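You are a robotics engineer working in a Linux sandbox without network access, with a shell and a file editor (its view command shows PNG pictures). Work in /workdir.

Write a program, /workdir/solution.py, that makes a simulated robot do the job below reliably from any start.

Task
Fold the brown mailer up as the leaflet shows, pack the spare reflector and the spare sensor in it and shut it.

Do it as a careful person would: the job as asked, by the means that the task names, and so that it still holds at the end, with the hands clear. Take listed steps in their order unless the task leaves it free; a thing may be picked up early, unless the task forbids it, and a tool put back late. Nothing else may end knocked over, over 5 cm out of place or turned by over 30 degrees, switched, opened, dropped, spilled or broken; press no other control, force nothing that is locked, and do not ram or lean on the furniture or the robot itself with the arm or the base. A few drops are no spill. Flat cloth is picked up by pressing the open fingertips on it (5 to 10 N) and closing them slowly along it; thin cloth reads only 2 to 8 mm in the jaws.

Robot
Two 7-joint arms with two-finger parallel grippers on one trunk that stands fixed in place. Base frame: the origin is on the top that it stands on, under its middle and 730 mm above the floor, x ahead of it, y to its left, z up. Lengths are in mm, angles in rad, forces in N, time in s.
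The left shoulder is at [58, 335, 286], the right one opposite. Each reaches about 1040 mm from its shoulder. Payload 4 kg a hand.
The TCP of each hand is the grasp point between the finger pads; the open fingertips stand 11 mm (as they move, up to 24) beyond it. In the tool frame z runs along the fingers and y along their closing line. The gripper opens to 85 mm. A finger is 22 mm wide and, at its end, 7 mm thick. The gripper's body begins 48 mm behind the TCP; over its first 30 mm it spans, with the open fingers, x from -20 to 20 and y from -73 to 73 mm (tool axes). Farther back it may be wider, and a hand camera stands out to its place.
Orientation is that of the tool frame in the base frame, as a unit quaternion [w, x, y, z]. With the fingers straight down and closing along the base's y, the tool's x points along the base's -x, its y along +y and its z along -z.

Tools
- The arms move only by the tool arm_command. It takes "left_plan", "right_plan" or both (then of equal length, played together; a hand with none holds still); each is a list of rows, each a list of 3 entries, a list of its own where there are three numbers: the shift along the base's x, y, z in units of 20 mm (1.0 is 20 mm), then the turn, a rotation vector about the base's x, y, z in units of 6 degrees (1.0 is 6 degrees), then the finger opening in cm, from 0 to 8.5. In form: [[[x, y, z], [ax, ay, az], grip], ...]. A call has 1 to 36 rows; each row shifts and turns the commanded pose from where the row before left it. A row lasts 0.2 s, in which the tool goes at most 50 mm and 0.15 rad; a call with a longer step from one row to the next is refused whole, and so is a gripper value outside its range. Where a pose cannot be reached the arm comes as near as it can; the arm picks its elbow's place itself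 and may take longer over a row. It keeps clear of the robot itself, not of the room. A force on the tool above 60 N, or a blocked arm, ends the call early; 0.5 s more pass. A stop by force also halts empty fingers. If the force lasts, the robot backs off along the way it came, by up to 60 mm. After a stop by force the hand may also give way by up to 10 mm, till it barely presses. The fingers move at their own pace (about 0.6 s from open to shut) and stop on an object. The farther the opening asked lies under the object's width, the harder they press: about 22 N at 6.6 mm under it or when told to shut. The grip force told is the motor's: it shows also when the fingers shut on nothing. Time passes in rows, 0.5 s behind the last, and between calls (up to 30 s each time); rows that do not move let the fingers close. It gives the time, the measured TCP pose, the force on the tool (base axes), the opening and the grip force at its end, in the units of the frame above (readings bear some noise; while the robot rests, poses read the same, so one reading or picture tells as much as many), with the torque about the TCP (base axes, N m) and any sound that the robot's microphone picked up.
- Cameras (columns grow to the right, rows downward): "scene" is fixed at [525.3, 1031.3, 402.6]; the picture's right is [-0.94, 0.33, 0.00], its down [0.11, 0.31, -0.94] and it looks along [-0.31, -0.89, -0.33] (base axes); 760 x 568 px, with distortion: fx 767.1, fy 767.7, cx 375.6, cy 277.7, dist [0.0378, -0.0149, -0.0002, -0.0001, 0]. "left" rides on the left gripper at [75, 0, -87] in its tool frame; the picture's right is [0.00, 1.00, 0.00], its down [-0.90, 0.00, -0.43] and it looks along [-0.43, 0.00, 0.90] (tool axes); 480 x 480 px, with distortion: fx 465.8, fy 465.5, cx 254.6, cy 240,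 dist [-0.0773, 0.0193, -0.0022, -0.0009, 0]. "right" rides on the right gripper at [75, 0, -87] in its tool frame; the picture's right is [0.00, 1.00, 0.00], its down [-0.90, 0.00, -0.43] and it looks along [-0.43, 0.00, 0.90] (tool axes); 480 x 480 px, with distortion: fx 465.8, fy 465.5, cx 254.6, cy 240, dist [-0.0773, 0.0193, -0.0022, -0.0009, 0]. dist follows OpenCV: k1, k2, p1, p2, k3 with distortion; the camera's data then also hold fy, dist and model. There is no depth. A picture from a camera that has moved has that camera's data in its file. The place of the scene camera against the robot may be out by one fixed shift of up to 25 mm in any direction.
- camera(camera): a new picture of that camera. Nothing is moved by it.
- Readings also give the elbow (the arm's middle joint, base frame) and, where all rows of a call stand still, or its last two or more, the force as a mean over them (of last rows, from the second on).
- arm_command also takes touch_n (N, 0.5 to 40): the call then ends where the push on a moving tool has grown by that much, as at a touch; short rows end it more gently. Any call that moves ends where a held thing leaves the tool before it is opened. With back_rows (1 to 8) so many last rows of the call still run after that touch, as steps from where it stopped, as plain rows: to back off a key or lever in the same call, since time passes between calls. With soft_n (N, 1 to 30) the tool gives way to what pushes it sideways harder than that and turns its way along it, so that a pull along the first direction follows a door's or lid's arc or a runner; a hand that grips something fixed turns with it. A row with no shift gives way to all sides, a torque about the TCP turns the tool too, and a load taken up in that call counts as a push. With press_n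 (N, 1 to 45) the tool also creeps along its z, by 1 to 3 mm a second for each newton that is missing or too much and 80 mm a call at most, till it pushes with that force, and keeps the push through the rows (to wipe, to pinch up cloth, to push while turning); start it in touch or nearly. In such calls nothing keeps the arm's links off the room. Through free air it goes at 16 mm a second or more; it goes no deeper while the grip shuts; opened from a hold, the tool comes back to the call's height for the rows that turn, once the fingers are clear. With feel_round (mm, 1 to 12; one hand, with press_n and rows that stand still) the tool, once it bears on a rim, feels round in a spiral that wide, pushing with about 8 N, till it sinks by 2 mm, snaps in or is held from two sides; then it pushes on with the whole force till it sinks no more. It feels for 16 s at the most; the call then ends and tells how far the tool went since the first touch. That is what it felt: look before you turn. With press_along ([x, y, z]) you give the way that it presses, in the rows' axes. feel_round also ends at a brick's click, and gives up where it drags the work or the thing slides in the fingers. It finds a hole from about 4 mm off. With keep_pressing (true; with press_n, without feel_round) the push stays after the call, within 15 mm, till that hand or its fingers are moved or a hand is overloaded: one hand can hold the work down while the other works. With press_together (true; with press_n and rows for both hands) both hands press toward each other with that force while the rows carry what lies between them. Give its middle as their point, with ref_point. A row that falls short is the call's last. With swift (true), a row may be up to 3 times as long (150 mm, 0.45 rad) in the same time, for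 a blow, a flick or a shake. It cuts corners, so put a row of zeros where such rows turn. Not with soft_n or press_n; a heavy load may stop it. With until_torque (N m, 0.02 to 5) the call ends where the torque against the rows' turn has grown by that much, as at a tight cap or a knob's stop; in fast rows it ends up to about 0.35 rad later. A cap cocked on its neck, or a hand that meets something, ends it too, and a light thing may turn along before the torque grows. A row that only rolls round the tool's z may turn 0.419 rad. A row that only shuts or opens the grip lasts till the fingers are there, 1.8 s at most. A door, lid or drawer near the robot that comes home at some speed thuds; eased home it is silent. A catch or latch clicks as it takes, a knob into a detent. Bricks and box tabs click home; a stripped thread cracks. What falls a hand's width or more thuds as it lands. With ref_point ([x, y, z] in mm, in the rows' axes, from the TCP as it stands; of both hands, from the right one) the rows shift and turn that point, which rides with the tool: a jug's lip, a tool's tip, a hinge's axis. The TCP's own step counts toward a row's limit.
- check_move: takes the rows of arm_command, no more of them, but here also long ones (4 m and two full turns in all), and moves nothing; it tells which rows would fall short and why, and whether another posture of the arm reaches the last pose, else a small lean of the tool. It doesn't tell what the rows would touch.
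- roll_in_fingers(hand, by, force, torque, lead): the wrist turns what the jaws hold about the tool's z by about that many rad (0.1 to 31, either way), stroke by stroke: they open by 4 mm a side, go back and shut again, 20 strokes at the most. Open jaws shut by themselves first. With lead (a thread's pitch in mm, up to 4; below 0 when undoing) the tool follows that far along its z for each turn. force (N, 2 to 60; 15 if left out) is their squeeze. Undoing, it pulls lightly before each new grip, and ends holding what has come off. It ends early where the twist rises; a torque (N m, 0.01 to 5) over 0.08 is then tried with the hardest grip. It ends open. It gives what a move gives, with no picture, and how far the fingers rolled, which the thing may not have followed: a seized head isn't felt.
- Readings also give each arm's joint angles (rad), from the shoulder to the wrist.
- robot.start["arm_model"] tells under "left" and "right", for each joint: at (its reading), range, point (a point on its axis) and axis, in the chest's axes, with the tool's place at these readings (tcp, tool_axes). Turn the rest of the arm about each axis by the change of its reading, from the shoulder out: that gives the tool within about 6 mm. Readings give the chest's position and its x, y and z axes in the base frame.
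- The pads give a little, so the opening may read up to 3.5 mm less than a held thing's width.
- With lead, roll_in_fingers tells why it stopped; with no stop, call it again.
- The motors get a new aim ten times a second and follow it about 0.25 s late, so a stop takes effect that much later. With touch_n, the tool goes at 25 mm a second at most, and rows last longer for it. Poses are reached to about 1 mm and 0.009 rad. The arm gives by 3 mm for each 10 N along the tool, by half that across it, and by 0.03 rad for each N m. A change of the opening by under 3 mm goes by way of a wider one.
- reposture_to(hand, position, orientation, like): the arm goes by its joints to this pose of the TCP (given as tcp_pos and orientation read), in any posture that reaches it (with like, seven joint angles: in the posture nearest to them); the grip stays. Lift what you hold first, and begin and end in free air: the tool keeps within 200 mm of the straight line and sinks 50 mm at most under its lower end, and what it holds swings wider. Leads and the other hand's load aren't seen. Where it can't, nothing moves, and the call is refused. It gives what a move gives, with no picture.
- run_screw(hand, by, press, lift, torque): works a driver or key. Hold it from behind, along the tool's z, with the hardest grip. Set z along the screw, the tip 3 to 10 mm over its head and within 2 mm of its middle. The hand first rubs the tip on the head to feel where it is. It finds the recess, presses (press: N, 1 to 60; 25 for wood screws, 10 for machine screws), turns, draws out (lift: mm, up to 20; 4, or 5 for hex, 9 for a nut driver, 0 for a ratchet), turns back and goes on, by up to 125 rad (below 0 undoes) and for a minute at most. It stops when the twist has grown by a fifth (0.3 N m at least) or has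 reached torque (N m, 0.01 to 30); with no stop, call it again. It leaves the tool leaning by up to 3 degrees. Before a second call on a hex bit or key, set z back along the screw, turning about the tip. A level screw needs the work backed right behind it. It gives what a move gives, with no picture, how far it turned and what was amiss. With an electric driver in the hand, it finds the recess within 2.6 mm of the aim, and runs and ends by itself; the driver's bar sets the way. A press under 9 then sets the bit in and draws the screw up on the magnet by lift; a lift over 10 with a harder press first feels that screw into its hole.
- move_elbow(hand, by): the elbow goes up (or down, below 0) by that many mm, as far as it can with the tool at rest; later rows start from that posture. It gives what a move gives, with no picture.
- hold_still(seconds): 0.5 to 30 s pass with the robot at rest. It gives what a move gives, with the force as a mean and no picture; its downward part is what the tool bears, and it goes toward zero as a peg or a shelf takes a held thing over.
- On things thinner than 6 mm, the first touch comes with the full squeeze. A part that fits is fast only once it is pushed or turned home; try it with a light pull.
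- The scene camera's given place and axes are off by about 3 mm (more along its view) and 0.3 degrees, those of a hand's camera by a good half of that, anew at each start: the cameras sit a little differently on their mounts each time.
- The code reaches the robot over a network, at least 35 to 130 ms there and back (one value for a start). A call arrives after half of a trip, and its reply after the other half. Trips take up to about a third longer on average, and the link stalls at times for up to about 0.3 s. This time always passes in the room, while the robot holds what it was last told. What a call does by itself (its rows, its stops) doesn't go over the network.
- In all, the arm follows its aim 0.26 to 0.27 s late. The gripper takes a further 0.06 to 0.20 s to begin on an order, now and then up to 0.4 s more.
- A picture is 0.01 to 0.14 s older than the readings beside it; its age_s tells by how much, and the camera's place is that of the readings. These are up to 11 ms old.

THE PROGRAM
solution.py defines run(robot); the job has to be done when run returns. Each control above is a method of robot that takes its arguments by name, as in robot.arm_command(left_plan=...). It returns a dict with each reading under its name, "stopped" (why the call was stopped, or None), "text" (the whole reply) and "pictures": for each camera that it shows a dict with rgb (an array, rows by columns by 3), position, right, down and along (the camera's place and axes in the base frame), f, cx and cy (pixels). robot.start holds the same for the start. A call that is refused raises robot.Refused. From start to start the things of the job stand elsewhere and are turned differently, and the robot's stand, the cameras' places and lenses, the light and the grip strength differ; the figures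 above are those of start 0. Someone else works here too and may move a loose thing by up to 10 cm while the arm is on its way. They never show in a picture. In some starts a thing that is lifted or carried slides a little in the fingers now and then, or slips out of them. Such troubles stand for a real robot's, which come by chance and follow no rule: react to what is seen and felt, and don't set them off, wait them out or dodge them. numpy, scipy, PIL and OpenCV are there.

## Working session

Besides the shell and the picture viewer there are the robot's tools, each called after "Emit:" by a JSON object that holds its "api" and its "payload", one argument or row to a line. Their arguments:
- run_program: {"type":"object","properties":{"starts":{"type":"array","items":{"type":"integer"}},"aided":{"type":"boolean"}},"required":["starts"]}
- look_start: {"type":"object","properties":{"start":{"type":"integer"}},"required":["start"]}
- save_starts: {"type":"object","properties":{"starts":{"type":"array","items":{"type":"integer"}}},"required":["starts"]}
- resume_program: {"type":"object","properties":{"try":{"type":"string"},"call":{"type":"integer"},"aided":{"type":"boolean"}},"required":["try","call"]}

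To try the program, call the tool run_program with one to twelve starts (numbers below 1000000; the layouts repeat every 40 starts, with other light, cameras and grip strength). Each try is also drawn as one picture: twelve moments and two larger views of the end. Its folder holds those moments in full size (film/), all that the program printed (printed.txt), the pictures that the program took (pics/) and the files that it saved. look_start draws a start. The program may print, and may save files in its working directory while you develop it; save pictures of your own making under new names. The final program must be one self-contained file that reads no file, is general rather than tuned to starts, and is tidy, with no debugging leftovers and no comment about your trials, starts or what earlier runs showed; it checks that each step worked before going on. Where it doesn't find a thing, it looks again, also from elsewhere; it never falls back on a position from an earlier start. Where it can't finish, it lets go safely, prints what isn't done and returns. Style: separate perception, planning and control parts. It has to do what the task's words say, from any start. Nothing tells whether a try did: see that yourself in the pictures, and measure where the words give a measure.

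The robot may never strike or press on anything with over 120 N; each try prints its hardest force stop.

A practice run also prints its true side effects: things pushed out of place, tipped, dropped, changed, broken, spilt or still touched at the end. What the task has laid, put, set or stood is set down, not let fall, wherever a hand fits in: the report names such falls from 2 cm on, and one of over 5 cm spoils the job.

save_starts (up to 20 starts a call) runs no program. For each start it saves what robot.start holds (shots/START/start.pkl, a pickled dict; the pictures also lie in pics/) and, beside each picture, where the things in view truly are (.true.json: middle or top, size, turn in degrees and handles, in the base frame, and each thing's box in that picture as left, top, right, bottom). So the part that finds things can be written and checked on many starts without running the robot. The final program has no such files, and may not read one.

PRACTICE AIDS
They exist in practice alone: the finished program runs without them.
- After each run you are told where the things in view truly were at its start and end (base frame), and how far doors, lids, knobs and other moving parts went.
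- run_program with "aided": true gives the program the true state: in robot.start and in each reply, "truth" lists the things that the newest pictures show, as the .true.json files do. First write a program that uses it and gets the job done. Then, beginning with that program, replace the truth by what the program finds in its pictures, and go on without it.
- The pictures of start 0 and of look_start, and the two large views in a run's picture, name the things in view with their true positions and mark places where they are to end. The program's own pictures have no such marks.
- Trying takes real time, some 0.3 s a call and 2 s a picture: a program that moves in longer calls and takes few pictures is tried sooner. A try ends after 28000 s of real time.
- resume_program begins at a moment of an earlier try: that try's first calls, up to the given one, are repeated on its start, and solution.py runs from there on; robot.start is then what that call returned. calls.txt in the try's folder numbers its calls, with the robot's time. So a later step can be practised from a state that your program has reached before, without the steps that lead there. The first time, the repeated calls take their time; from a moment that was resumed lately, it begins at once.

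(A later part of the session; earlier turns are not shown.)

```bash
cd /workdir && cat src/a_head.py src/a_model.py src/dbg.py src/c_control.py
```

```text
"""Fold the flat brown mailer, pack the reflector and the sensor in it and shut it.

Parts: geometry (hand and mailer models), perception, control, planning, and the job's steps.
Lengths are in mm and angles in degrees. The mailer's own frame has u along its front wall,
v from the front wall toward the lid and z up; side +1 is the side of +u.
"""
from contextlib import suppress
from itertools import islice, product

import cv2
import numpy as np
from scipy.spatial.transform import Rotation

# ------------------------------------------------------------------------------------------
# Geometry
# ------------------------------------------------------------------------------------------

X, Y, UP = np.eye(3)
HANDS = ("left", "right")
HAND = {1: "left", -1: "right"}
SIDE = {"left": 1, "right": -1}
SHOULDER = {"left": np.array([60., 330., 286.]), "right": np.array([60., -330., 286.])}
UPPER_ARM, FOREARM, WRIST_BACK = 420.8, 314.4, 309.5
NEAREST, FARTHEST, MOST_BEND = 264, 715, 110
OPEN = 85


def vec(*values):
    return np.array(values, float)


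def unit(a):
    return a / np.linalg.norm(a)


def sin(angle):
    return np.sin(np.radians(angle))


def cos(angle):
    return np.cos(np.radians(angle))


def wrap(angle):
    return (angle + 180) % 360 - 180


def bearing(a):
    return np.degrees(np.arctan2(a[1], a[0]))


def heading(angle):
    return vec(cos(angle), sin(angle), 0)


def turn(axis, angle=1.0):
    """The rotation by |axis| * angle degrees about axis."""
    return cv2.Rodrigues(np.radians(angle) * np.asarray(axis, float))[0]


def turn_vector(rotation):
    return np.degrees(Rotation.from_matrix(rotation).as_rotvec())


def tool_frame(z, x):
    z = unit(z)
    x = unit(x - z * (x @ z))
    return np.column_stack([x, np.cross(z, x), z])


def tool(azimuth, forward=0.0, left=0.0):
    """Fingers down, the camera's side toward azimuth, the wrist leaning toward +x and +y."""
    return turn(vec(-left, forward, 0)) @ tool_frame(-UP, heading(azimuth))


def tool_angles(rotation):
    """The azimuth and the lean (a turn vector) of a tool frame."""
    axis = np.cross(-UP, rotation[:, 2])
    size = np.linalg.norm(axis)
    lean = axis * np.degrees(np.arctan2(size, -rotation[2, 2])) / max(size, 1e-9)
    return bearing(turn(-lean) @ rotation[:, 0]), lean


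def wrist_from_shoulder(hand, position, rotation):
    return position - WRIST_BACK * rotation[:, 2] - SHOULDER[hand]


def wrist_bend(hand, position, rotation):
    """The angle between the forearm and the fingers, with the elbow up."""
    wrist = wrist_from_shoulder(hand, position, rotation)
    reach = np.linalg.norm(wrist)
    along = np.clip((reach ** 2 + FOREARM ** 2 - UPPER_ARM ** 2) / (2 * reach * FOREARM), -1, 1)
    ahead, _, up = tool_frame(wrist, UP).T[[2, 1, 0]]
    return np.degrees(np.arccos((along * ahead - np.sqrt(1 - along ** 2) * up) @ rotation[:, 2]))


def tip_length(opening):
    """How far the fingertips stand beyond the TCP."""
    return np.sqrt(57.5 ** 2 - (opening / 2 - 5.5) ** 2) - 33


def tip_corners(opening, fingers=(1, -1)):
    """Corners of the fingertips in tool axes, from the point midway between the tips."""
    profile = ((10.5, 0.5, 0), (10.5, 6.5, 0), (11, 0, -1), (11, 7, -1), (8, 13, -6.5))
    return np.array([(k * x, f * (opening / 2 + y), z) for f in fingers for k in (1, -1) for x, y, z in profile])


def finger_parts(opening):
    """Convex bodies, in tool axes, that cover the two fingers and their links."""
    half, tip = opening / 2, tip_length(opening)
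    pad = ((11, half, tip), (11, half + 8, tip), (8, half + 14, tip - 6), (11, half, tip - 40), (13, half + 21, tip - 40))
    links = ((18, half - 2, tip - 40), (16, half + 24, tip - 38), (16, half + 40, tip - 52), (20, 8, -55), (20, 70, -55))
    return [np.array([(k * x, finger * y, z) for k in (1, -1) for x, y, z in part])
            for finger in (1, -1) for part in (pad, links)]


def tips_at(point, rotation, opening):
    """The waypoint that has the point midway between the fingertips."""
    return point - rotation[:, 2] * tip_length(opening), rotation, opening


def tips_against(point, direction, rotation, opening=0):
    """The waypoint at which the fingertips, coming along direction, just touch the plane through point."""
    lead = (tip_corners(opening) @ rotation.T @ direction).max()
    return tips_at(point - lead * direction, rotation, opening)


def tips_on(point, rotation, opening=0):
    return tips_against(point, -UP, rotation, opening)


def with_grip(waypoint, opening):
    return waypoint[0], waypoint[1], opening


def shifted(waypoint, shift):
    return waypoint[0] + shift, waypoint[1], waypoint[2]


def drawn_back(waypoint, distance):
    return shifted(waypoint, -distance * waypoint[1][:, 2])


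def mirrored(half):
    return half + [(-u, v) for u, v in half[::-1]]


def blank_panels():
    """For each panel: its parent, a point and the axis of its crease, and its outline on the flat blank."""
    panels = {
        "base": (None, (0, 0), (1, 0), mirrored([(108, -66.5), (108, 66.5)])),
        "front": ("base", (0, -66.5), (-1, 0), mirrored([(105.5, -129.5), (105.5, -66.5)])),
        "back": ("base", (0, 66.5), (1, 0), mirrored([(105.5, 66.5), (105.5, 129.5)])),
        "lid": ("back", (0, 129.5), (1, 0), mirrored([(97.5, 129.5), (97.5, 259.5)])),
        "tuck": ("lid", (0, 259.5), (1, 0), mirrored([(92.5, 259.5), (92.5, 298), (87, 310), (75, 315.5)])),
    }
    ear = [(104.5, 69.5), (163, 69.5), (167, 73.5), (167, 111.5), (142, 125), (104.5, 127.5)]
    wing = [(96.5, 131), (104, 132.5), (116, 138.5), (126, 148.5), (138, 165.5), (151, 186), (151, 233), (96.5, 252.5)]
    for side in (1, -1):
        for name, parent, crease, outline in (
                ("back ear", "back", 104.5, ear),
                ("front ear", "front", 104.5, [(u, -v) for u, v in ear[::-1]]),
                ("outer", "base", 108, [(108, -66.5), (114, -68), (171, -68), (171, 68), (114, 68), (108, 66.5)]),
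                ("top", ("outer", side), 171, [(171, -64), (178, -64), (178, 64), (171, 64)]),
                ("inner", ("top", side), 178, [(178, -64), (239, -61), (239, 61), (178, 64)]),
                ("wing", "lid", 96.5, wing)):
            panels[name, side] = parent, (side * crease, 0), (0, -side), [(side * u, v) for u, v in outline][::side]
    return {name: (parent, vec(*point, CARD / 2), vec(*axis, 0), np.array([(u, v, CARD / 2) for u, v in outline]))
            for name, (parent, point, axis, outline) in panels.items()}


CARD = 3.0
PANELS = blank_panels()


class Mailer:
    """Where the mailer's base lies ("x", "y", "yaw"), and by how much each panel is folded."""

    def __init__(self, values):
        self.values = {**dict.fromkeys(list(PANELS)[1:], 0.0), **values}
        self.origin = vec(self["x"], self["y"], 0)
        self.frame = turn(UP, self["yaw"])
        self.u, self.v = self.frame[:, 0], self.frame[:, 1]

    def __getitem__(self, name):
        return self.values[name]

    def changed(self, values):
        return Mailer({**self.values, **values})

    def point(self, u, v, z):
        return self.origin + self.frame @ vec(u, v, z)

    def tool(self, azimuth, forward=0.0, left=0.0):
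        """A tool frame as tool() gives it, with the front wall's side taken for +x."""
        return turn(UP, self["yaw"] - 90) @ tool(azimuth, forward, left)

    def placements(self):
        """For each panel, the rotation and shift that take it from the flat blank to its place."""
        placed = {"base": (self.frame, self.origin)}
        for name, (parent, point, axis, _) in list(PANELS.items())[1:]:
            rotation, shift = placed[parent]
            fold = turn(axis, self[name])
            placed[name] = rotation @ fold, shift + rotation @ (point - fold @ point)
        return placed

    def outlines(self):
        return {name: PANELS[name][3] @ rotation.T + shift for name, (rotation, shift) in self.placements().items()}

    def slabs(self):
        """For each panel, the corners of its lower face and then those of its upper face."""
        return {name: np.vstack([PANELS[name][3] + k * CARD / 2 * UP for k in (-1, 1)]) @ rotation.T + shift
                for name, (rotation, shift) in self.placements().items()}

    def inside(self):
        """The corners of the space that the packed items take."""
        return np.array([self.point(*corner) for corner in product((-85, 85), (-45, 55), (0, 25))])


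class Item:
    """A spare part: a block of that size whose middle stands over centre, its length along yaw."""

    SIZES = {"reflector": (80, 51, 17), "sensor": (68, 41, 21)}

    def __init__(self, name, centre, yaw):
        self.name, self.centre, self.yaw = name, vec(centre[0], centre[1], 0), yaw
        self.length, self.width, self.height = self.SIZES[name]

    def outline(self, margin=0.0, height=0.0):
        along = heading(self.yaw) * (self.length / 2 + margin)
        across = heading(self.yaw + 90) * (self.width / 2 + margin)
        return self.centre + height * UP + np.array([along + across, across - along, -along - across, along - across])


import sys, pickle, json, time
np.set_printoptions(precision=1, suppress=True, linewidth=200)
LOG=open('log.txt','w'); TRUTH={}; SEEN=[]; DBG_FIT=[]; NCALL=[-1]; NSHOT=[0]; CHEAT=False; RESUME=None; STOP=None
TN={'front':'front wall','back':'back wall','lid':'lid','tuck':'tuck flap'}; SHORT={'front':'F','back':'B','lid':'Lid','tuck':'T'}
for _s,_n in((1,'right'),(-1,'left')):
    for _a,_b,_c in(('front ear','front ear','fe'),('back ear','back ear','be'),('outer','outer wall','O'),('top','wall top','T'),('inner','inner wall','I'),('wing','lid wing','W')): TN[_a,_s]=_n+' '+_b; SHORT[_a,_s]=_n[0]+_c
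def dbg(*a): print(*a,file=LOG,flush=True)
def dbg_caller():
    f=sys._getframe(1)
    while f.f_code.co_name in('move','follow','both','travel','go','feel','picture','view','glance','look','dbg_move','dbg_note','dbg_seen','dbg_track','dbg_item','<dictcomp>','<listcomp>','<lambda>'): f=f.f_back
    return f"{f.f_code.co_name}:{f.f_lineno}"
LASTR={}
def dbg_note(r,camera=None):
    NCALL[0]+=1; LASTR.update({k:v for k,v in r.items() if k.endswith('_opening')})
    SEEN[:]=[t['name'] for t in r.get('truth',[])]
    for t in r.get('truth',[]): TRUTH[t['name']]=t
    if camera:
        NSHOT[0]+=1
        with open('shots.jsonl','a') as f: print(json.dumps(dict(camera=camera,at=dbg_caller(),truth=TRUTH,seen=SEEN,call=NCALL[0],opening=LASTR[camera+'_opening'])),file=f)
def dbg_true():
    t=TRUTH['brown mailer']; v=dict(x=t['centre'][0],y=t['centre'][1],yaw=t['yaw'])
    v.update({k:TRUTH['brown mailer '+n]['now'] for k,n in TN.items() if 'brown mailer '+n in TRUTH}); return v
LAST={}
def dbg_state():
    if 'brown mailer' not in TRUTH: return ''
    t=TRUTH['brown mailer']; v=dbg_true(); o=''
    for k in v:
        if abs(v[k]-LAST.get(k,0))>1.5: o+=f" {SHORT.get(k,k)}={v[k]:.0f}"; LAST[k]=v[k]
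    return o+(f" tilt{t['tilt']}" if t['tilt'] else '')
def dbg_move(s,filled):
    f=lambda v:','.join(f'{x:.0f}' for x in v); o=f"#{NCALL[0]} {dbg_caller()}"
    for h in filled:
        p,R=s.pose(h); j=s.reply[h+'_joint angles'][6]; e=p-filled[h][-1][0]; F=s.force(h)
        o+=f" {h[0]} {f(p)}"+(f" e{f(e)}" if abs(e).max()>2.5 else '')+(f" F{f(F)}" if abs(F).max()>2 else '')+f" g{s.opening(h):.0f}"+(f" j7={j}" if abs(j)>2.95 else '')+(f" EL{f(s.reply[h+'_elbow'])}" if abs(s.reply[h+'_elbow'][1])>370 else '')+(f" sw{s.swing(h):.0f}" if abs(s.swing(h))>45 else '')
    dbg(o.replace('-0,','0,').replace('-0 ','0 '),'|'+dbg_state(),s.reply['stopped'] or '',*[l[:200] for l in s.reply['text'].split('\n') if 'reach' in l or 'heard' in l])
def dbg_track(mailer,doubts,shift,n,eyes):
    with open('tracks.pkl','ab') as f: pickle.dump(dict(values=mailer.values,doubts=doubts,shift=shift,shots=list(range(NSHOT[0]-n,NSHOT[0])),mounts=eyes.mounts,gains=eyes.gains,at=dbg_caller()),f)
def dbg_seen(m,mis,doubts):
    o=f"SEEN#{NCALL[0]} {dbg_caller()} mis={mis:.3f} {m['x']:.1f},{m['y']:.1f},{m['yaw']:.1f} "+' '.join(f"{SHORT[k]}={m[k]:.0f}" for k in doubts or ())
    if 'brown mailer' in TRUTH:
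        v=dbg_true(); bad={k:v[k] for k in v if abs(wrap(v[k]-m[k]))>(1.6 if k in WORK_PLACE else 6)}
        if bad: o+=' OFF '+' '.join(f"{SHORT.get(k,k)}:{m[k]:.0f}/{v[k]:.0f}" for k in bad)
        if CHEAT: m=m.changed({k:x for k,x in bad.items() if abs(wrap(x-m[k]))>(2.5 if k in WORK_PLACE else 8)})
    dbg(o); return m
def dbg_item(it,*scores):
    o=f"ITEM#{NCALL[0]} {dbg_caller()} {it.name} {it.centre[:2]} {it.yaw:.0f} {[round(float(x),2) for x in scores]}"
    t=TRUTH.get('spare '+it.name)
    if t: o+=f" err {it.centre[:2]-vec(*t['centre'][:2])+(6.5*heading(t['yaw'])[:2] if it.name=='sensor' else 0)} {wrap(2*(it.yaw-t['yaw']))/2:.0f} z{t['centre'][2]} t{t['tilt']}"
    dbg(o)
def dbg_step(job,i,what):
    if RESUME:
        S=pickle.loads(RESUME)
        if i==0:
            job.mailer=Mailer(S['mailer']); job.items={n:Item(n,*x) for n,x in S['items'].items()}; job.bench=np.unpackbits(S['bench'],count=BENCH.points[...,0].size).reshape(BENCH.points.shape[:2])>0
            job.eyes.mounts,job.eyes.gains=S['eyes']; job.arms.aim,job.arms.grip=S['arms']; job.work=Mailer(S['work']); NCALL[0]=S['call']
        if i<S['step']: return True
    if STOP and i>=STOP: return True
    dbg(f"STEP {i} {what} call={NCALL[0]} clock={job.arms.reply.get('clock',0):.0f}")
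    if job.mailer: pickle.dump(dict(step=i,call=NCALL[0],mailer=job.mailer.values,work=job.work.values,items={n:(t.centre,t.yaw) for n,t in job.items.items()},bench=np.packbits(job.bench),eyes=(job.eyes.mounts,job.eyes.gains),arms=(job.arms.aim,job.arms.grip)),open(f'step{i}.pkl','wb'))

# ------------------------------------------------------------------------------------------
# Control
# ------------------------------------------------------------------------------------------


class StepFailed(Exception):
    """A step did not come out as it should."""


class Arms:
    """Takes the hands through waypoints (position, rotation, opening); None keeps an entry as it is."""

    ROWS = 36
    CRUISE = 150
    HOME = [1.05, 0.2, 1.03, 1.65, -0.17, 1.39, 0.0]

    def __init__(self, robot):
        self.robot = robot
        self.reply = robot.start
        self.aim = {hand: self.pose(hand) for hand in HANDS}
        self.grip = {hand: float(np.clip(self.opening(hand), 0, OPEN)) for hand in HANDS}
        self.clicks = 0
        dbg_note(robot.start)  #DBG

    def pose(self, hand):
        w, x, y, z = self.reply[hand + "_orientation"]
        return vec(*self.reply[hand + "_tcp_pos"]), Rotation.from_quat([x, y, z, w]).as_matrix()

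    def force(self, hand):
        return vec(*self.reply[hand + "_contact_force"])

    def opening(self, hand):
        return self.reply[hand + "_opening"]

    def swing(self, hand):  #DBG
        outward = heading(bearing(wrist_from_shoulder(hand, *self.pose(hand))) + SIDE[hand] * 90)  #DBG
        return (self.reply[hand + "_elbow"] - SHOULDER[hand]) @ outward  #DBG

    def elbow_sticks_out(self, hand, goal):
        """Whether the elbow stands outward of the wrist, and would come outward of the shoulder at goal."""
        now, then = (bearing(wrist_from_shoulder(hand, *pose[:2])) for pose in (self.here(hand), goal))
        elbow = self.reply[hand + "_elbow"] - SHOULDER[hand]
        return SIDE[hand] * (turn(UP, -now) @ elbow)[1] > 20 and SIDE[hand] * (turn(UP, then - now) @ elbow)[1] > 0

    def here(self, hand):
        return (*self.aim[hand], self.grip[hand])

    def picture(self, camera):
        reply = self.robot.camera(camera=camera)
        dbg_note(reply, camera)  #DBG
        return reply["pictures"][camera]

    def _rows(self, paths, speed, spin):
        """Rows for each hand, the waypoint that each row leads to, and the waypoints filled in."""
        rows, filled, owner = {hand: [] for hand in paths}, {hand: [] for hand in paths}, []
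        for i in range(max(map(len, paths.values()))):
            steps = {}
            for hand, path in paths.items():
                last = filled[hand][-1] if i else self.here(hand)
                new = [old if entry is None else entry for entry, old in zip(path[min(i, len(path) - 1)], last)]
                filled[hand].append(new)
                steps[hand] = new[0] - last[0], turn_vector(new[1] @ last[1].T), new[2]
            count = int(max(1, *(np.ceil(max(np.linalg.norm(shift) / speed, np.linalg.norm(twist) / spin))
                                 for shift, twist, _ in steps.values())))
            for hand, (shift, twist, opening) in steps.items():
                rows[hand] += [[(shift / count / 20).tolist(), (twist / count / 6).tolist(), opening / 10]] * count
            owner += [i] * count
        return rows, owner, filled

    def move(self, paths, speed=45, spin=8, carrying=False, **options):
        """Plays the paths together, at speed mm and spin degrees a row. Tells whether they ran to their end."""
        rows, owner, filled = self._rows(paths, speed, spin)
        for first in range(0, len(owner), self.ROWS):
            plans = {hand + "_plan": rows[hand][first:first + self.ROWS] for hand in paths}
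            self.reply = self.robot.arm_command(**plans, **options)
            self.clicks += sum(line.count("click") for line in self.reply["text"].split("\n") if "heard" in line)
            stopped, short = self.reply["stopped"], "out of reach" in self.reply["text"]
            dbg_note(self.reply)  #DBG
            if stopped or short:
                break
        dbg_move(self, filled)  #DBG
        for hand in paths:
            self.aim[hand] = self.pose(hand) if stopped or short else tuple(filled[hand][-1][:2])
            self.grip[hand] = filled[hand][-1][2]
        if stopped and "left the tool" in stopped and not carrying:
            row = first + int(stopped.split("row ")[1].split()[0].strip(":")) - 1
            rest = owner[min(row, len(owner) - 1)]
            return self.move({hand: filled[hand][rest:] for hand in paths}, speed, spin, **options)
        return not stopped and not short

    def follow(self, hand, path, speed=45, spin=8, **options):
        return self.move({hand: path}, speed, spin, **options)

    def feel(self, hand, shift, force, speed=5):
        """Goes straight on by shift, or till the tool meets that force. Returns how far it went."""
        (position, rotation), length = self.aim[hand], np.linalg.norm(shift)
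        if self.follow(hand, [(position + shift, None, None)], speed, carrying=True, touch_n=force):
            return length
        gone = (self.pose(hand)[0] - position) @ shift / length
        if "row's line" in (self.reply["stopped"] or ""):
            self.aim[hand] = position + gone * shift / length, rotation
        return gone

    def trouble(self):
        return self.reply["stopped"] or "out of reach"

    def route(self, hand, goal, height=CRUISE):
        wound = -SIDE[hand] * np.degrees(self.reply[hand + "_joint angles"][6])
        return free_route(hand, self.here(hand), goal, height, wound)

    def routes(self, goals, height=CRUISE):
        """Routes of equal length for these hands, so that they come down together."""
        paths = {hand: self.route(hand, goal, height) for hand, goal in goals.items()}
        length = max(map(len, paths.values()))
        for path in paths.values():
            path[-1:-1] = [path[-2]] * (length - len(path))
        return paths

    def travel(self, goals, height=CRUISE):
        """Goes through free air to a waypoint for each hand, and comes to rest there. What the readings then
        show of a lasting offset is taken into the aim."""
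        def go():
            return self.move({hand: path + path[-1:] * 3 for hand, path in self.routes(goals, height).items()}, spin=8.4)

        for hand, goal in goals.items():
            if self.elbow_sticks_out(hand, goal):
                self.go_home(hand)
        if not go():
            for hand in [hand for hand in goals if f"{hand} hand out of reach" in self.reply["text"]]:
                self.go_home(hand)
            if self.reply["stopped"] or not go():
                raise StepFailed(f"a hand did not get to its place ({self.trouble()})")
        for hand in goals:
            self.aim[hand] = 0.7 * self.aim[hand][0] + 0.3 * self.pose(hand)[0], self.aim[hand][1]

    def go_home(self, hand):
        """Brings the arm by its joints, high over the bench, into a plain posture with the elbow tucked in."""
        position, rotation, opening = self.here(hand)
        lifted = eased(hand, (vec(*position[:2], max(position[2], 330)), rotation, opening))
        if not self.follow(hand, [lifted]) and self.reply["stopped"]:
            raise StepFailed(f"the {hand} hand cannot rise ({self.trouble()})")
        with suppress(self.robot.Refused):
            self.reply = self.robot.reposture_to(hand=hand, position=[420, SIDE[hand] * 250, 330],
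                                                 orientation=[0, 1, 0, 0], like=self.HOME)
            dbg_note(self.reply); dbg("REPOSTURE", hand, self.pose(hand)[0], "sw%.0f" % self.swing(hand), self.reply["stopped"])  #DBG
            self.aim[hand] = self.pose(hand)

    def draw_in(self):
        """Draws hands that stand far out in along their own arms, where nothing can be in the way."""
        for hand in HANDS:
            position, rotation, _ = self.here(hand)
            if SIDE[hand] * position[1] > 400:
                near = SHOULDER[hand] * (1, 1, 0) + 230 * heading(bearing(position - SHOULDER[hand])) + 400 * UP
                self.follow(hand, [(near, rotation, None)], 35)

    def reaches(self, paths):
        """Asks the robot whether the hands can go along these paths together."""
        rows, _, _ = self._rows(paths, 1000, 90)
        try:
            reply = self.robot.check_move(**{hand + "_plan": rows[hand] for hand in paths})
        except self.robot.Refused:
            return False
        NCALL[0] += 1; dbg("check", *paths, reply["text"][:200])  #DBG
        return "short" not in reply["text"]
```

```bash
cd /workdir && sed -n 1,330p src/e_job.py
```

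```text
# ------------------------------------------------------------------------------------------
# The job
# ------------------------------------------------------------------------------------------

SIDES = (1, -1)
LOOKS = {"front": (150, -85, 250, 0, 16, 0), "above": (140, -120, 390, 0, 10, 0), "side": (175, -75, 190, 55, 9, 12)}
SURVEY = ((300, 240, -90), (380, 150, 0), (300, 240, 90))


def require(condition, trouble):
    if not condition:
        raise StepFailed(trouble)


def still(rows, opening=None):
    return [(None, None, opening)] * rows


class Worker:
    """What all the steps share: the arms, the eyes, and what is known of the things."""

    def __init__(self, robot):
        self.arms = Arms(robot)
        self.eyes = Eyes(self.arms)
        self.mailer = self.bench = self.held = None
        self.work = Mailer(WORK_PLACE)
        self.items = {}

    def glance(self, sides, doubts=None, shift=0):
        """Brings what is known of the mailer up to date, from where these hands are. doubts gives the folds
        that may have changed, with what is expected of them."""
        views, expected = [self.eyes.view(HAND[side]) for side in sides], self.mailer.changed(doubts or {})
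        dbg_track(expected, doubts, shift, len(views), self.eyes)  #DBG
        seen = track_mailer(views, expected, doubts or (), shift)
        if mismatch(views, seen) > 0.02:
            again = track_mailer(views, expected, doubts or (), 110)
            seen = min((seen, again), key=lambda mailer: mismatch(views, mailer))
        seen = dbg_seen(seen, mismatch(views, seen), doubts)  #DBG
        self.mailer = seen
        require(mismatch(views, seen) < 0.2, "the mailer does not look as it should")

    def look_pose(self, side, where="front"):
        """A place for looking at the mailer: over a front corner, from higher up, or from the side."""
        u, v, z, azimuth, forward, outward = LOOKS[where]
        rotation = self.mailer.tool(side * azimuth, forward, side * outward)
        return eased(HAND[side], (self.mailer.point(side * u, v, z), rotation, OPEN))

    def look(self, sides, doubts=None, shift=0, where="front"):
        self.arms.travel({HAND[side]: self.look_pose(side, where) for side in sides})
        self.glance(sides, doubts, shift)

    def follow(self, hand, path, speed=45, **options):
        require(self.arms.follow(hand, path, speed, **options), f"the {hand} hand was stopped ({self.arms.trouble()})")

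    def both(self, path_of, speed=45, **options):
        done = self.arms.move({HAND[side]: path_of(side) for side in SIDES}, speed, **options)
        require(done, f"the hands were stopped ({self.arms.trouble()})")

    def pin(self, hand, place, frame, force=28):
        """Presses the blank on the bench with the open fingers."""
        point, rotation = self.mailer.point(*place), self.mailer.tool(*frame)
        self.arms.travel({hand: tips_on(point + 8 * UP, rotation, OPEN)})
        self.follow(hand, [tips_on(point - 11 * UP, rotation, OPEN)], 5)
        pressure = self.arms.force(hand)[2]
        require(pressure > 12, "the pinning hand does not bear on the blank")
        if pressure < force - 4:
            self.follow(hand, [tips_on(point - min(22, 1 + 10 * force / pressure) * UP, rotation, OPEN)], 4)

    def require_pinch(self, hand, what, thickness=CARD):
        require(abs(self.arms.opening(hand) - thickness) < 2 + thickness / 6, f"the {hand} hand missed the {what}")

    def let_go(self, hand, opening=40):
        pose = with_grip(self.arms.here(hand), opening)
        self.arms.follow(hand, [pose] * 3 + [shifted(drawn_back(pose, 45), 15 * UP)])

    def hands_off(self):
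        """Sets down what is carried, lets go and lifts both hands clear."""
        if self.held:
            hand, self.held = self.held.hand, None
            self.arms.feel(hand, -self.arms.here(hand)[0][2] * UP, 4)
            self.let_go(hand, min(OPEN, self.arms.opening(hand) + 12))
        for hand in HANDS:
            if 1.5 < self.arms.opening(hand) < 14:
                self.let_go(hand, 30)
            position, rotation, _ = self.arms.here(hand)
            if position[2] < 200:
                self.arms.follow(hand, [(vec(*position[:2], 200), rotation, None)], 25)

    def attempt(self, step, arguments, folds, tries=3):
        """Does a step. After a failure it takes the hands off, looks at these folds and begins the step anew."""
        for number in range(tries):
            try:
                if number:
                    self.hands_off()
                if number and folds:
                    self.look(SIDES, {name: self.mailer[name] for name in folds}, 40, "above")
                return step(*arguments)
            except (StepFailed, self.arms.robot.Refused) as trouble:
                print(f"{step.__name__.replace('_', ' ')}: {trouble}")
                dbg("FAILED", step.__name__, trouble)  #DBG
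        raise StepFailed


class Surveyor(Worker):
    """Finds the things."""

    def views_from(self, places, height=400):
        """A view from each hand at its (x, y, azimuth)."""
        self.arms.travel({hand: eased(hand, (vec(x, y, height), tool(azimuth), OPEN))
                          for hand, (x, y, azimuth) in places.items()})
        return [self.eyes.view(hand) for hand in places]

    def overview(self):
        return [view for x, y, azimuth in SURVEY
                for view in self.views_from({HAND[side]: (x, side * y, side * azimuth) for side in SIDES})]

    def survey(self):
        self.arms.draw_in()
        views = self.overview()
        mailer, share = search_blank(views)
        require(share > 0.4, "the flat mailer is not to be seen")
        self.mailer = self.eyes.calibrate(views, mailer)
        dbg_seen(self.mailer, mismatch(views, self.mailer), None); dbg(self.eyes.mounts, self.eyes.gains)  #DBG
        require(mismatch(views, self.mailer) < 0.1, "the views of the flat mailer do not agree")
        self.bench = bench_map(views, self.mailer)
        for name in Item.SIZES:
            self.find(name, views)

    def find(self, name, views=()):
        """Finds an item: in these views, else from above its last place, else all over the bench."""
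        item, sure = search_item(views, name, self.bench)
        guess = item or self.items.get(name)
        if sure < 0.5 and guess:
            side = 1 if guess.centre[1] > 0 else -1
            self.stand_by(HAND[-side])
            for ahead, azimuth in ((80, 0), (20, -side * 50)):
                x, y = max(guess.centre[0] + ahead, 310), guess.centre[1] - side * 50
                closer = self.views_from({HAND[side]: (x, y, azimuth)}, 330)
                item, sure = max((item, sure), search_item(closer, name, self.bench), key=lambda found: found[1])
                if sure >= 0.5:
                    break
        if item is None:
            wide = self.views_from({HAND[side]: (330, side * 320, -side * 35) for side in SIDES})
            item, sure = search_item(wide + self.overview(), name, self.bench)
        require(item, f"the {name} is not to be seen")
        dbg_item(item, sure)  #DBG
        self.items[name] = item

    def stand_by(self, hand):
        place = vec(350, SIDE[hand] * 320, 300)
        if np.linalg.norm(self.arms.here(hand)[0] - place) > 30:
            self.arms.travel({hand: (place, tool(0), None)})


class Packer(Surveyor):
    """Moves the two items."""

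    def obstacles(self, name):
        return obstacle_balls(self.mailer, [item for other, item in self.items.items() if other != name])

    def plan_packing(self, item, mailer, side):
        """A hold by the near hand in which the item can go straight into the mailer, and the way there."""
        obstacles = obstacle_balls(mailer)
        for grasp in plan_grasps(item, obstacles, self.bench, range(10, 37, 4)):
            if grasp.skew == grasp.offset == grasp.aside == 0 and SIDE[grasp.hand] * (item.centre[1] - mailer["y"]) > 0:
                way = way_to_slot(grasp, mailer, side)
                if way_is_free(grasp.hand, way, obstacles):
                    yield grasp, way

    def plan_parking(self, item, stations):
        """A hold in which the item can go to a free spot beside the work place, and the way there."""
        ground = self.bench & (BENCH.fill([other.outline(25) for other in self.items.values() if other.name != item.name]) == 0)
        ground = ground | (BENCH.fill([item.outline(25)]) > 0)
        free = cv2.distanceTransform(ground.astype(np.uint8), cv2.DIST_L2, 5) * BENCH.cell
        free, obstacles = np.minimum(free, work_area(stations)), self.obstacles(item.name)
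        spots = {hand: plan_spots(item, free, self.work, SIDE[hand])[:40] for hand in HANDS}
        for grasp in plan_grasps(item, obstacles, self.bench, range(-18, 55, 6))[:80]:
            for spot in spots[grasp.hand]:
                way = way_to_spot(grasp, spot)
                if way_is_free(grasp.hand, way, obstacles):
                    yield grasp, way
                    break

    def approach(self, name, plans):
        """Brings a hand over the item by the first plan that the robot can carry out, and looks closely."""
        item = self.items[name]
        for grasp, way in islice(plans(item), 40):
            self.stand_by(HAND[-SIDE[grasp.hand]])
            if self.arms.reaches({grasp.hand: self.arms.route(grasp.hand, grasp.hover(), 220) + [grasp.pick()] + way}):
                break
            dbg("  no:", grasp.hand, grasp.half_turn, grasp.lean, grasp.skew, grasp.offset, grasp.aside, grasp.pick()[0])  #DBG
        else:
            raise StepFailed(f"no hand can take the {name}")
        dbg("grasp", name, grasp.hand, grasp.half_turn, grasp.lean, grasp.skew, grasp.offset, grasp.aside, way[-1][0])  #DBG
        self.arms.travel({grasp.hand: grasp.hover()}, 220)
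        if self.arms.elbow_sticks_out(grasp.hand, way[-1]):
            self.arms.go_home(grasp.hand)
            self.arms.travel({grasp.hand: grasp.hover()}, 220)
        view = self.eyes.view(grasp.hand)
        sharpness, seen = fit_outline(view, item, 22, item.yaw + np.arange(-12, 13))
        coloured, _ = judge_item(view, seen)
        dbg_item(seen, sharpness, coloured)  #DBG
        if sharpness < 0.5 or coloured < 0.1:
            self.arms.follow(grasp.hand, [drawn_back(grasp.hover(), 90)] * 4)
            self.find(name, [view, self.eyes.view(grasp.hand)])
            return None
        self.items[name] = grasp.item = seen
        return grasp, way

    def transfer(self, name, plans):
        """Picks the item up, carries it along the planned way and sets it down."""
        for _ in range(3):
            ready = self.approach(name, plans)
            if ready:
                break
        require(ready, f"the {name} is not where it was seen")
        grasp, way = ready
        hand, width = grasp.hand, grasp.item.width
        self.follow(hand, [grasp.hover(), drawn_back(grasp.pick(), 36)], 20)
        require(self.arms.feel(hand, 36 * grasp.pick()[1][:, 2], 6) > 33, f"the fingers touched something above the {name}")
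        self.follow(hand, still(5, width - 8))
        if abs(self.arms.opening(hand) - width) > 4:
            self.let_go(hand, width + 26)
            raise StepFailed(f"the fingers missed the {name}")
        self.held = grasp
        lifted = shifted(self.arms.here(hand), 35 * UP)
        arrived = self.arms.follow(hand, [lifted] + way[1:] + still(2), 30, spin=6, carrying=True)
        drop = way[-1][0][2] - grasp.pick()[0][2]
        left = drop - self.arms.feel(hand, -(drop + 3) * UP, 3, 4) if arrived else drop
        if self.arms.opening(hand) < width - 5:
            self.held = None
            self.items[name] = Item(name, self.arms.pose(hand)[0], grasp.item.yaw)
            raise StepFailed(f"the {name} slipped out of the fingers")
        require(left < 12, f"the hand with the {name} was stopped ({self.arms.trouble()})")
        self.held = None
        pose = with_grip(self.arms.here(hand), width + 10)
        self.follow(hand, [pose] * 4 + [shifted(drawn_back(pose, 25), 10 * UP), shifted(drawn_back(pose, 70), 50 * UP)]
                    + still(3), 30)
        self.items[name] = Item(name, pose[0] + 15 * pose[1][:, 2], tool_angles(pose[1])[0])
        view = self.eyes.view(hand)
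        sharpness, seen = fit_outline(view, self.items[name], 20, self.items[name].yaw + np.arange(-10, 11))
        dbg_item(seen, sharpness, *judge_item(view, seen))  #DBG
        require(sharpness > 0.45 and judge_item(view, seen)[0] > 0.1, f"the {name} is not where it was set down")
        self.items[name] = seen

    def with_search(self, name, step):
        """Does step; if it fails, the item is looked for before the next attempt."""
        try:
            step()
        except StepFailed:
            self.hands_off()
            self.find(name)
            raise

    def clear_away(self, name):
        """Moves the item aside if it lies where the mailer is to be folded."""
        item, stations = self.items[name], [self.mailer, self.work]
        if room_for(item, work_area(stations)) < 10 or abs(item.centre[1] - self.work["y"]) < 255:
            self.with_search(name, lambda: self.transfer(name, lambda item: self.plan_parking(item, stations)))

    def is_packed(self, name):
        corners = (self.items[name].outline() - self.mailer.origin) @ self.mailer.frame
        return abs(corners[:, 0]).max() < 92 and abs(corners[:, 1] - 6).max() < 61

    def pack(self, name):
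        others = [self.items[other] for other in self.items if other != name and self.is_packed(other)]
        offset = (others[0] if others else self.items[name]).centre - self.mailer.origin
        side = np.sign(offset @ self.mailer.u) * (-1 if others else 1)

        def step():
            if not any(self.plan_packing(self.items[name], self.mailer, side)):
                self.transfer(name, lambda item: self.plan_parking(item, [self.mailer]))
            self.transfer(name, lambda item: self.plan_packing(item, self.mailer, side))
            require(self.is_packed(name), f"the {name} does not lie well inside")

        if not self.is_packed(name):
            self.with_search(name, step)


class Folder(Surveyor):
    """Folds the blank up into an open box."""

    def raise_edge(self, hand, rotation, crease, length, bite=13):
        """Lifts a flat panel by its edge: first a little by friction, then from below to nearly upright."""
        def at(distance, z):
            return crease.beside(rotation, distance + 7, z)

        self.arms.travel({hand: at(length + 7, 5)}, 130)
        self.follow(hand, [at(length + beyond, -3) for beyond in (7, 7, 3 - bite)], 4)
        self.follow(hand, [at(length * cos(angle) - depth, length * sin(angle) - 3)
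                           for angle, depth in ((7, bite), (15, bite), (30, min(bite, 11)), (42, min(bite, 11)))], 4)
        self.follow(hand, [at(length + 3, 22), at(length + 16, 14), at(length + 16, 2)], 12)
        stations = ((10, 8, 12), (20, 8, 12), (32, 8, 14), (45, 6, 17), (57, 3, 20), (68, 0, 20), (80, 0, 20))
        self.follow(hand, [crease.prop(rotation, angle, length, *rest) for angle, *rest in stations], 12)

    def ease_back(self, hand, rotation, crease, length):
        self.follow(hand, [crease.prop(rotation, angle, length + 3) for angle in (68, 55, 40, 20)], 12)

    def at_work_place(self):
        return np.linalg.norm(self.mailer.origin - self.work.origin) < 15 and abs(wrap(self.mailer["yaw"] - 90)) < 5

    def fetch_blank(self):
        """Raises the front wall and carries the blank by it to the work place. Returns the side of the hand."""
        for side, u, lifting, azimuth, place, frame in plan_handles(self.mailer, self.work)[:15]:
            hand = HAND[side]
            goals = {hand: front_lift(self.mailer, u, lifting)[-1],
                     HAND[-side]: tips_on(self.mailer.point(*place), self.mailer.tool(*frame), OPEN)}
            if self.arms.reaches(self.arms.routes(goals)):
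                break
        else:
            raise StepFailed("the hands cannot get at the front wall")
        dbg("handle", side, u, lifting, azimuth, place, frame)  #DBG
        self.arms.travel({hand: self.look_pose(side), HAND[-side]: shifted(goals[HAND[-side]], 180 * UP)})
        self.pin(HAND[-side], place, frame, 42)
        expected = self.mailer
        self.glance([side])
        require(np.linalg.norm(self.mailer.point(*place) - expected.point(*place)) < 20, "the blank has been moved")
        if self.mailer["front"] < 31:
            path = front_lift(self.mailer, u, lifting)
            self.arms.travel({hand: path[0]}, 130)
            self.follow(hand, path[1:4], 4)
            self.follow(hand, path[4:], 5)
            self.ease_back(hand, path[0][1], front_crease(self.mailer, u), 63)
            self.look([side], {"front": 36}, 8)
            require(self.mailer["front"] > 30, "the front wall did not rise")
        path = front_pinch(self.mailer, u, azimuth)
        self.arms.travel({hand: path[0]})
        self.follow(hand, path[1:] + still(3), 8)
        self.require_pinch(hand, "front wall")
```

```bash
cd /workdir && sed -n 331,640p src/e_job.py
```

```text
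        self.arms.travel({HAND[-side]: (self.work.point(-side * 120, 40, 160), self.work.tool(180), None)})
        self.arms.follow(hand, [carried(path[-1], self.mailer, self.work)] + still(2), 9, spin=1.8)
        self.mailer = self.mailer.changed(WORK_PLACE)
        self.require_pinch(hand, "front wall")
        return side

    def fold_front_wall(self):
        """Brings the blank to the work place and creases the front wall so far that it stays upright."""
        side = 1 if self.at_work_place() and self.mailer["front"] > 28 else self.fetch_blank()
        hand = HAND[side]
        self.pin(HAND[-side], (-side * 15, 50, CARD), (side * 180, -10))
        pose = with_grip(self.arms.here(hand), 60)
        self.follow(hand, [pose] * 3 + [shifted(drawn_back(pose, 35), -15 * self.mailer.v)])
        upright, leaning = self.mailer.tool(-side * 90), self.mailer.tool(-side * 90, 20, side * 5)
        self.look([side], {"front": 36}, 15)
        require(self.at_work_place() and self.mailer["front"] > 25, "the blank has not come to the work place")
        crease = front_crease(self.mailer, side * 35)
        self.arms.travel({hand: crease.prop(upright, 25, 72)})
        self.follow(hand, [crease.prop(upright, angle, 63) for angle in (40, 55, 68, 80)]
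                    + crease.sweep(upright, (95, 110), 48) + crease.sweep(leaning, (125, 140), 52), 8)
        flat = crease.push(leaning, 175, 52)
        self.arms.follow(hand, [crease.push(leaning, 160, 52), flat, shifted(flat, -5.4 * UP)] + still(1), 3)
        self.follow(hand, crease.sweep(leaning, (165, 150, 135, 120, 100, 85), 52)
                    + [tips_on(self.mailer.point(side * 35, -100, 52), leaning)], 8)
        self.look(SIDES, {"front": 86, **{("front ear", side): -39 for side in SIDES}})
        require(self.mailer["front"] > 72, "the front wall does not stay up")

    def crease_side(self, side):
        """Turns both ears of a side in, and starts the crease of its inner wall."""
        hand, outward = HAND[side], side * self.mailer.u
        front_ear, back_ear, inner = ("front ear", side), ("back ear", side), ("inner", side)
        self.pin(HAND[-side], (-side * 68, 56, CARD), (-side * 80,))
        self.look([side])
        mailer = self.mailer
        if mailer[front_ear] < 70:
            crease, rotation = Crease(mailer.point(side * 104.5, -66.5, 32), outward, mailer.v), mailer.tool(0, 10)
            self.arms.travel({hand: crease.push(rotation, -65, 45)})
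            self.follow(hand, crease.sweep(rotation, [*range(-40, 161, 20), 175], 45), 10)
            self.follow(hand, crease.sweep(rotation, (160, 140, 120, 100, 80, 65), 45), 10)
        if mailer[back_ear] < 70:
            crease, rotation = Crease(mailer.point(side * 104.5, 98, CARD / 2), outward), mailer.tool(0, 25)
            self.raise_edge(hand, rotation, crease, 62.5, bite=10)
            self.follow(hand, crease.sweep(rotation, (95, 110, 125, 140, 155, 166, 175), 46), 8)
            self.follow(hand, crease.sweep(rotation, (160, 140, 120, 100, 85), 46) + [crease.beside(rotation, 36, 46)], 10)
        if mailer[inner] < 22:
            crease, rotation = Crease(mailer.point(side * 176, 15, CARD / 2), outward), mailer.tool(0, 12)
            self.raise_edge(hand, rotation, crease, 63)
            self.ease_back(hand, rotation, crease, 63)
        self.look(SIDES, {"front": 80, front_ear: 87, back_ear: 89, inner: 31})
        require(min(self.mailer[front_ear], self.mailer[back_ear]) > 70, "an ear does not stay turned in")
        require(self.mailer[inner] > 22, "the inner wall did not rise")

    @staticmethod
    def ear_pose(mailer, side, angle, hold, lean, sink=0.0, opening=0):
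        """The fingers on a back ear, hold = (along the back wall, along the ear), with the wall at angle."""
        crease = Crease(mailer.point(side * 104.5, 66.5, CARD / 2), mailer.v)
        point = crease.at(angle, hold[0]) + hold[1] * crease.along(angle + 90) - sink * UP
        return point, mailer.tool(0, lean), opening

    def pinch_ears(self, sides, angle, hold, lean):
        poses = {HAND[side]: self.ear_pose(self.mailer, side, angle, hold, lean, opening=45) for side in sides}
        self.arms.travel({hand: drawn_back(pose, 45) for hand, pose in poses.items()}, 120)
        require(self.arms.move({hand: [pose] + still(4, 0) for hand, pose in poses.items()}, 15), "an ear is in the way")
        for hand in poses:
            self.require_pinch(hand, "back ear")

    def raise_back_wall(self, side):
        """Raises the back wall by its ears, in strokes between which the hands take a new grip in turn. The blank
        slides forward meanwhile so that the lid clears the mast. The hand of the other side goes on holding."""
        def slid(angle):
            ahead = SLIDE * np.interp(angle, (16, 24, 32, 40, 48), (1, 0.95, 0.65, 0.3, 0))
            return self.mailer.changed({**WORK_PLACE, "x": self.work["x"] + ahead, "back": angle})

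        for hand in HANDS:
            self.arms.go_home(hand)
        for stroke in range(7):
            start = self.mailer["back"]
            end = 90 if start > 48 else start + 31
            hold, lean = (14 + 0.45 * start, 50 - start / 12), start if start < 20 else -3
            self.pinch_ears([side] if stroke else SIDES, start, hold, lean)
            if stroke:
                self.let_go(HAND[-side])
                self.pinch_ears([-side], start, hold, lean)
            self.both(lambda k: [self.ear_pose(slid(angle), k, angle, hold, lean + angle - start, (angle - start) / 15)
                                 for angle in np.linspace(start, end, 7)], 10)
            self.let_go(HAND[side])
            self.mailer = slid(end)
            self.look([side], {"back": end - 2}, 12)
            if self.mailer["back"] > 83:
                return
        raise StepFailed("the back wall is not upright")

    def right_front_wall(self, side):
        """Pushes the front wall just past upright, so that its ears lie below the wall tops."""
        crease, rotation = front_crease(self.mailer, side * 55), self.mailer.tool(0, 17)
        self.arms.travel({HAND[side]: crease.push(rotation, 62, 50)})
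        self.follow(HAND[side], crease.sweep(rotation, (80, 90, 95, 95, 95, 85, 70, 60), 50), 6)

    def roll_wall(self, side):
        """Raises the outer wall, rolls the inner wall over the ears and presses its tabs into their slots."""
        mailer, hand, v = self.mailer, HAND[side], 30
        rotation, chain = mailer.tool(0, 17), Crease(mailer.point(side * 108, v, CARD / 2), side * mailer.u)

        def at(u, z, opening=0, tilt=0, width=0):
            return with_grip(tips_on(mailer.point(side * u, v, z), mailer.tool(0, 17, -side * tilt), width), opening)

        def under_edge(outer, inner, clear=0):
            point = chain.at(outer, 70) + 62 * chain.along(outer + inner) + (13 + clear) * chain.flat
            return tips_on(vec(*point[:2], max(4, point[2] - 25)), rotation)

        def on_inner_wall(outer, top, inner, radius, opening=0):
            """The finger that is nearer the mailer's middle on the inner wall, at these three folds."""
            point = chain.at(outer, 63) + 7 * chain.along(outer + top) + radius * chain.along(outer + top + inner)
            inward = chain.along(outer + top + inner + 90)
            finger = -np.sign(rotation[:, 1] @ chain.flat)
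            middle = rotation @ vec(0, finger * (opening / 2 + 3.5), 0)
            lead = ((tip_corners(opening, (finger,)) @ rotation.T - middle) @ inward).max()
            return tips_at(point - (lead + CARD / 2) * inward - middle, rotation, opening)

        clicks = self.arms.clicks
        self.arms.travel({hand: under_edge(0, 25, 8)})
        self.follow(hand, [under_edge(*folds) for folds in ((0, 35), (2, 50), (10, 60), (18, 68))]
                    + [on_inner_wall(outer, 10, 62, 36) for outer in (30, 45, 60, 75, 90)], 8)
        self.follow(hand, [on_inner_wall(*state) for state in ((75, 7, 52, 36), (60, 4, 40, 36), (52, 2, 36, 34))], 8)
        self.follow(hand, [on_inner_wall(*state) for state in ((58, 3, 40, 20), (66, 4, 44, 8), (80, 4, 44, 7))], 6)
        self.follow(hand, [at(*place) for place in ((108, 80), (104, 77), (101, 74), (99, 70), (99, 66), (100, 63),
                                                   (102, 60), (103, 58), (103, 58))] + still(2), 2)
        self.follow(hand, [at(103, 70), at(125, 80), at(160, 80)] + still(2, 50), 8)
        self.follow(hand, [on_inner_wall(*folds, 35, 50) for folds in ((42, 42, 30), (60, 50, 40), (75, 58, 46), (90, 66, 52))], 8)
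        for width, z in ((44, 28), (40, 16), (40, 6), (30, 6), (22, 7), (15, 8)):
            self.follow(hand, [at(110 - width / 2, z, width, width=width)], 4)
        self.follow(hand, [at(104.5, 8, width=9)] * 3, 3)
        self.follow(hand, [at(105, 7, tilt=3, width=9), at(105.5, 7, tilt=6, width=9)] + still(2), 3)
        self.follow(hand, [at(104.5, 7, width=9)] + still(3, 24), 3)

        def top(v, z, opening=0):
            return with_grip(tips_on(mailer.point(side * 104, v, z), mailer.tool(0, 12)), opening)

        self.follow(hand, [top(10, 78, 24)] + still(3, 0), 20)
        for v in (10, -30, 35):
            self.follow(hand, [top(v, 78), top(v, 68)], 20)
            self.follow(hand, [top(v, 58)] * 3, 2)
            self.follow(hand, [top(v, 78)])
            if self.arms.clicks >= clicks + 2:
                break
        self.mailer = mailer.changed({("outer", side): 90, ("top", side): 84, ("inner", side): 96})
        return self.arms.clicks > clicks

    def hold_wall(self, side, v):
        """Holds the box by a finished side wall."""
        pose = with_grip(tips_on(self.mailer.point(side * 104.5, v, 20), self.mailer.tool(0, 15), 9), 40)
        self.arms.travel({HAND[side]: shifted(pose, 60 * UP)})
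        self.follow(HAND[side], [pose] + still(4, 0) + [with_grip(shifted(pose, -2.5 * UP), 0)], 20)
        self.require_pinch(HAND[side], "side wall", 9.5)

    def release_wall(self, side):
        pose = with_grip(self.arms.here(HAND[side]), 35)
        self.follow(HAND[side], [pose] * 3 + [shifted(pose, 100 * UP)])

    def close_first_side(self):
        self.raise_back_wall(1)
        self.right_front_wall(1)
        require(self.roll_wall(1), "the first side wall did not click home")

    def close_second_side(self):
        self.hold_wall(1, 25)
        if self.arms.opening("right") < 14:
            self.let_go("right")
        self.mailer = self.mailer.changed({"back": 85, "front": 87})
        self.look([-1], shift=10)
        require(self.roll_wall(-1), "the second side wall did not click home")
        self.release_wall(1)
        self.look(SIDES, {("outer", side): 90 for side in SIDES})
        require(min(self.mailer["outer", side] for side in SIDES) > 72, "a side wall has sprung open")
        self.mailer = self.mailer.changed({("outer", side): 90 for side in SIDES})


class Closer(Folder):
    """Shuts the lid. Its angles count from upright toward the front."""

    def lid_crease(self, u=0.0, v=66.5):
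        return Crease(self.mailer.point(u, v, 64.5), UP, -self.mailer.v)

    def crease_tuck(self, side):
        """Bends the tuck flap over while the other hand holds the box."""
        self.hold_wall(-side, -20)
        hand, lid = HAND[side], self.lid_crease(side * 20)
        root = self.mailer.outlines()["lid"][1:3].mean(0) - lid.point
        rest = np.degrees(np.arctan2(-root @ self.mailer.v, root[2]))

        def on_flap(angle, flap, radius, opening=0):
            return tips_at(lid.at(angle, 130) + radius * lid.along(flap), self.mailer.tool(side * 90, flap), opening)

        flap = rest + max(self.mailer["tuck"], 4)
        grip = on_flap(rest, flap, 28, 60)
        self.arms.travel({hand: drawn_back(grip, 55)}, 330)
        self.follow(hand, [grip] + [on_flap(rest, flap, 28)] * 4, 20)
        self.require_pinch(hand, "tuck flap")
        bend = ((-8, 15), (-14, 35), (-22, 55), (-28, 70), (-32, 80), (-32, 80))
        self.follow(hand, [on_flap(*angles, 28) for angles in bend if angles[1] > flap], 10, spin=5.7)
        self.follow(hand, [on_flap(*angles, 28) for angles in ((-10, 68), (14, 68), (6, 60))]
                    + [on_flap(6, 60, 28, 40)] * 3 + [on_flap(6, 60, 85, 40)], 15, spin=5.7)
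        self.arms.travel({hand: (self.mailer.point(side * 230, -80, 300), self.mailer.tool(side * 60), None)})
        self.release_wall(-side)
        self.look(SIDES, {"lid": 2, "tuck": 53}, where="above")
        require(self.mailer["tuck"] > 36, "the tuck flap does not stay bent")

    def wing_pose(self, side, angle, fold, opening=0):
        """The fingers on a wing that is folded in by fold, with the lid at angle."""
        lid = self.lid_crease(side * 96.5)
        wing = side * self.mailer.u * cos(fold) + lid.along(angle + 90) * sin(fold)
        rotation = tool_frame(-lid.along(angle) * cos(20) - wing * sin(20), wing)
        return tips_at(lid.at(angle, 80) + 42 * wing, rotation, opening)

    def enter_wings(self):
        """Turns both wings in and lowers the lid till they stand between the side walls."""
        self.arms.travel({HAND[side]: drawn_back(self.wing_pose(side, 5, 0, 70), 45) for side in SIDES})
        self.both(lambda side: [self.wing_pose(side, 5, 0, 70)] + [self.wing_pose(side, 5, 0)] * 4, 20)
        for hand in HANDS:
            self.require_pinch(hand, "wing")
        self.both(lambda side: [self.wing_pose(side, 4, fold) for fold in (20, 40, 60, 80, 95, 95)], 12, spin=6.9)
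        self.both(lambda side: [self.wing_pose(side, *angles) for angles in ((12, 95), (22, 95), (32, 95))], 8)
        self.both(lambda side: [self.wing_pose(side, angle, 93) for angle in (42, 50, 50)], 8)

    def leave_wing(self, side):
        pose = self.wing_pose(side, 50, 90, 22)
        self.follow(HAND[side], [pose] * 4 + [drawn_back(pose, 42)], 25)
        self.follow(HAND[side], [(self.mailer.point(side * 130, -120, 135), self.mailer.tool(0, 55), 22),
                                 (self.mailer.point(side * 190, -125, 165), self.mailer.tool(0, 45), 0)])

    def shut_lid(self, side=1):
        """One finger takes the lid over and brings it down while the other steers the tuck flap in."""
        self.enter_wings()
        mailer, steering, pressing = self.mailer, HAND[side], HAND[-side]
        lid, behind, ahead = self.lid_crease(v=69), mailer.tool(180, -10), mailer.tool(0, 22)

        def on_lid(angle, depth=1.5):
            return shifted(lid.push(behind, angle, 24), depth * lid.along(angle + 90))

        def on_flap(angle, fold, radius):
            return Crease(lid.at(angle, 130), UP, -mailer.v).push(ahead, angle + fold, radius)

        self.leave_wing(-side)
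        self.follow(pressing, [(mailer.point(-side * 190, -60, 230), mailer.tool(0), 0)])
        self.arms.travel({pressing: on_lid(50, -12)}, 230)
        self.follow(pressing, [on_lid(50, -3), on_lid(52), on_lid(52)], 5)
        self.leave_wing(side)
        self.follow(steering, [(mailer.point(side * 120, -110, 220), ahead, 0), on_flap(52, 30, 45)])
        for state in ((53, 60, 44), (53, 80, 40), (53, 100, 36), (54, 112, 34)):
            self.follow(steering, [on_flap(*state)] * 2, 6)
        for angle, fold, radius in ((60, 111, 32), (65, 109, 32), (70, 107, 30), (75, 105, 24), (79, 102, 17)):
            self.both(lambda k: [on_flap(angle, fold, radius) if k == side else on_lid(angle + 1)] * 2, 5)
        self.follow(steering, [shifted(self.arms.here(steering), 10 * UP - 25 * mailer.v), (mailer.point(0, -90, 150), ahead, 0)])
        self.follow(pressing, [on_lid(angle) for angle in (84, 88, 92, 92)], 3)
        self.follow(steering, [tips_on(mailer.point(0, -45, z), mailer.tool(0, 10)) for z in (100, 75)])
        self.follow(steering, [tips_on(mailer.point(0, -45, 58), mailer.tool(0, 10))] * 3, 3)
        self.both(lambda k: [shifted(self.arms.here(HAND[k]), 100 * UP + k * aside * mailer.u) for aside in (0, 130)])
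        self.mailer = mailer.changed({"back": 87, "tuck": 85, **{("wing", k): 89 for k in SIDES}})
        self.look(SIDES, {"lid": 95}, 10, "side")
        require(self.mailer["back"] + self.mailer["lid"] > 173, "the lid does not stay shut")


class Job(Packer, Closer):
    """All the steps in their order."""

    def steps(self):
        """What each step is called, the step, its arguments, and the folds that a failed attempt leaves in doubt."""
        def sided(side, *panels):
            return [(panel, side) for panel in panels]

        yield "finding the mailer and the spare parts", self.survey, (), []
        for name in self.items:
            yield "making room", self.clear_away, (name,), ["front"]
        yield "the front wall", self.fold_front_wall, (), ["front", *sided(1, "front ear"), *sided(-1, "front ear")]
        for side in SIDES:
            yield "the ears", self.crease_side, (side,), sided(side, "front ear", "back ear", "inner")
        yield "the back wall and the first side wall", self.close_first_side, (), ["back", *sided(1, "outer", "top", "inner")]
        yield "the second side wall", self.close_second_side, (), sided(-1, "outer", "top", "inner")
        for name in self.items:
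            yield f"packing the {name}", self.pack, (name,), ["lid"]
        yield "the tuck flap", self.prepare_lid, (), ["lid", "tuck"]
        yield "shutting the lid", self.shut_lid, (), ["lid", "tuck", *sided(1, "wing"), *sided(-1, "wing")]

    def prepare_lid(self):
        self.look(SIDES, {"lid": 0}, where="above")
        self.crease_tuck(1)


def run(robot):
    job = Job(robot)
    dbg_count = -1  #DBG
    for what, *step in job.steps():
        dbg_count += 1  #DBG
        if dbg_step(job, dbg_count, what): continue  #DBG
        try:
            job.attempt(*step)
        except StepFailed:
            print(f"Not done: {what}, and all that comes after it.")
            break
    else:
        print("Done: the mailer is folded, packed and shut.")
    if STOP: return  #DBG
    job.hands_off()
```

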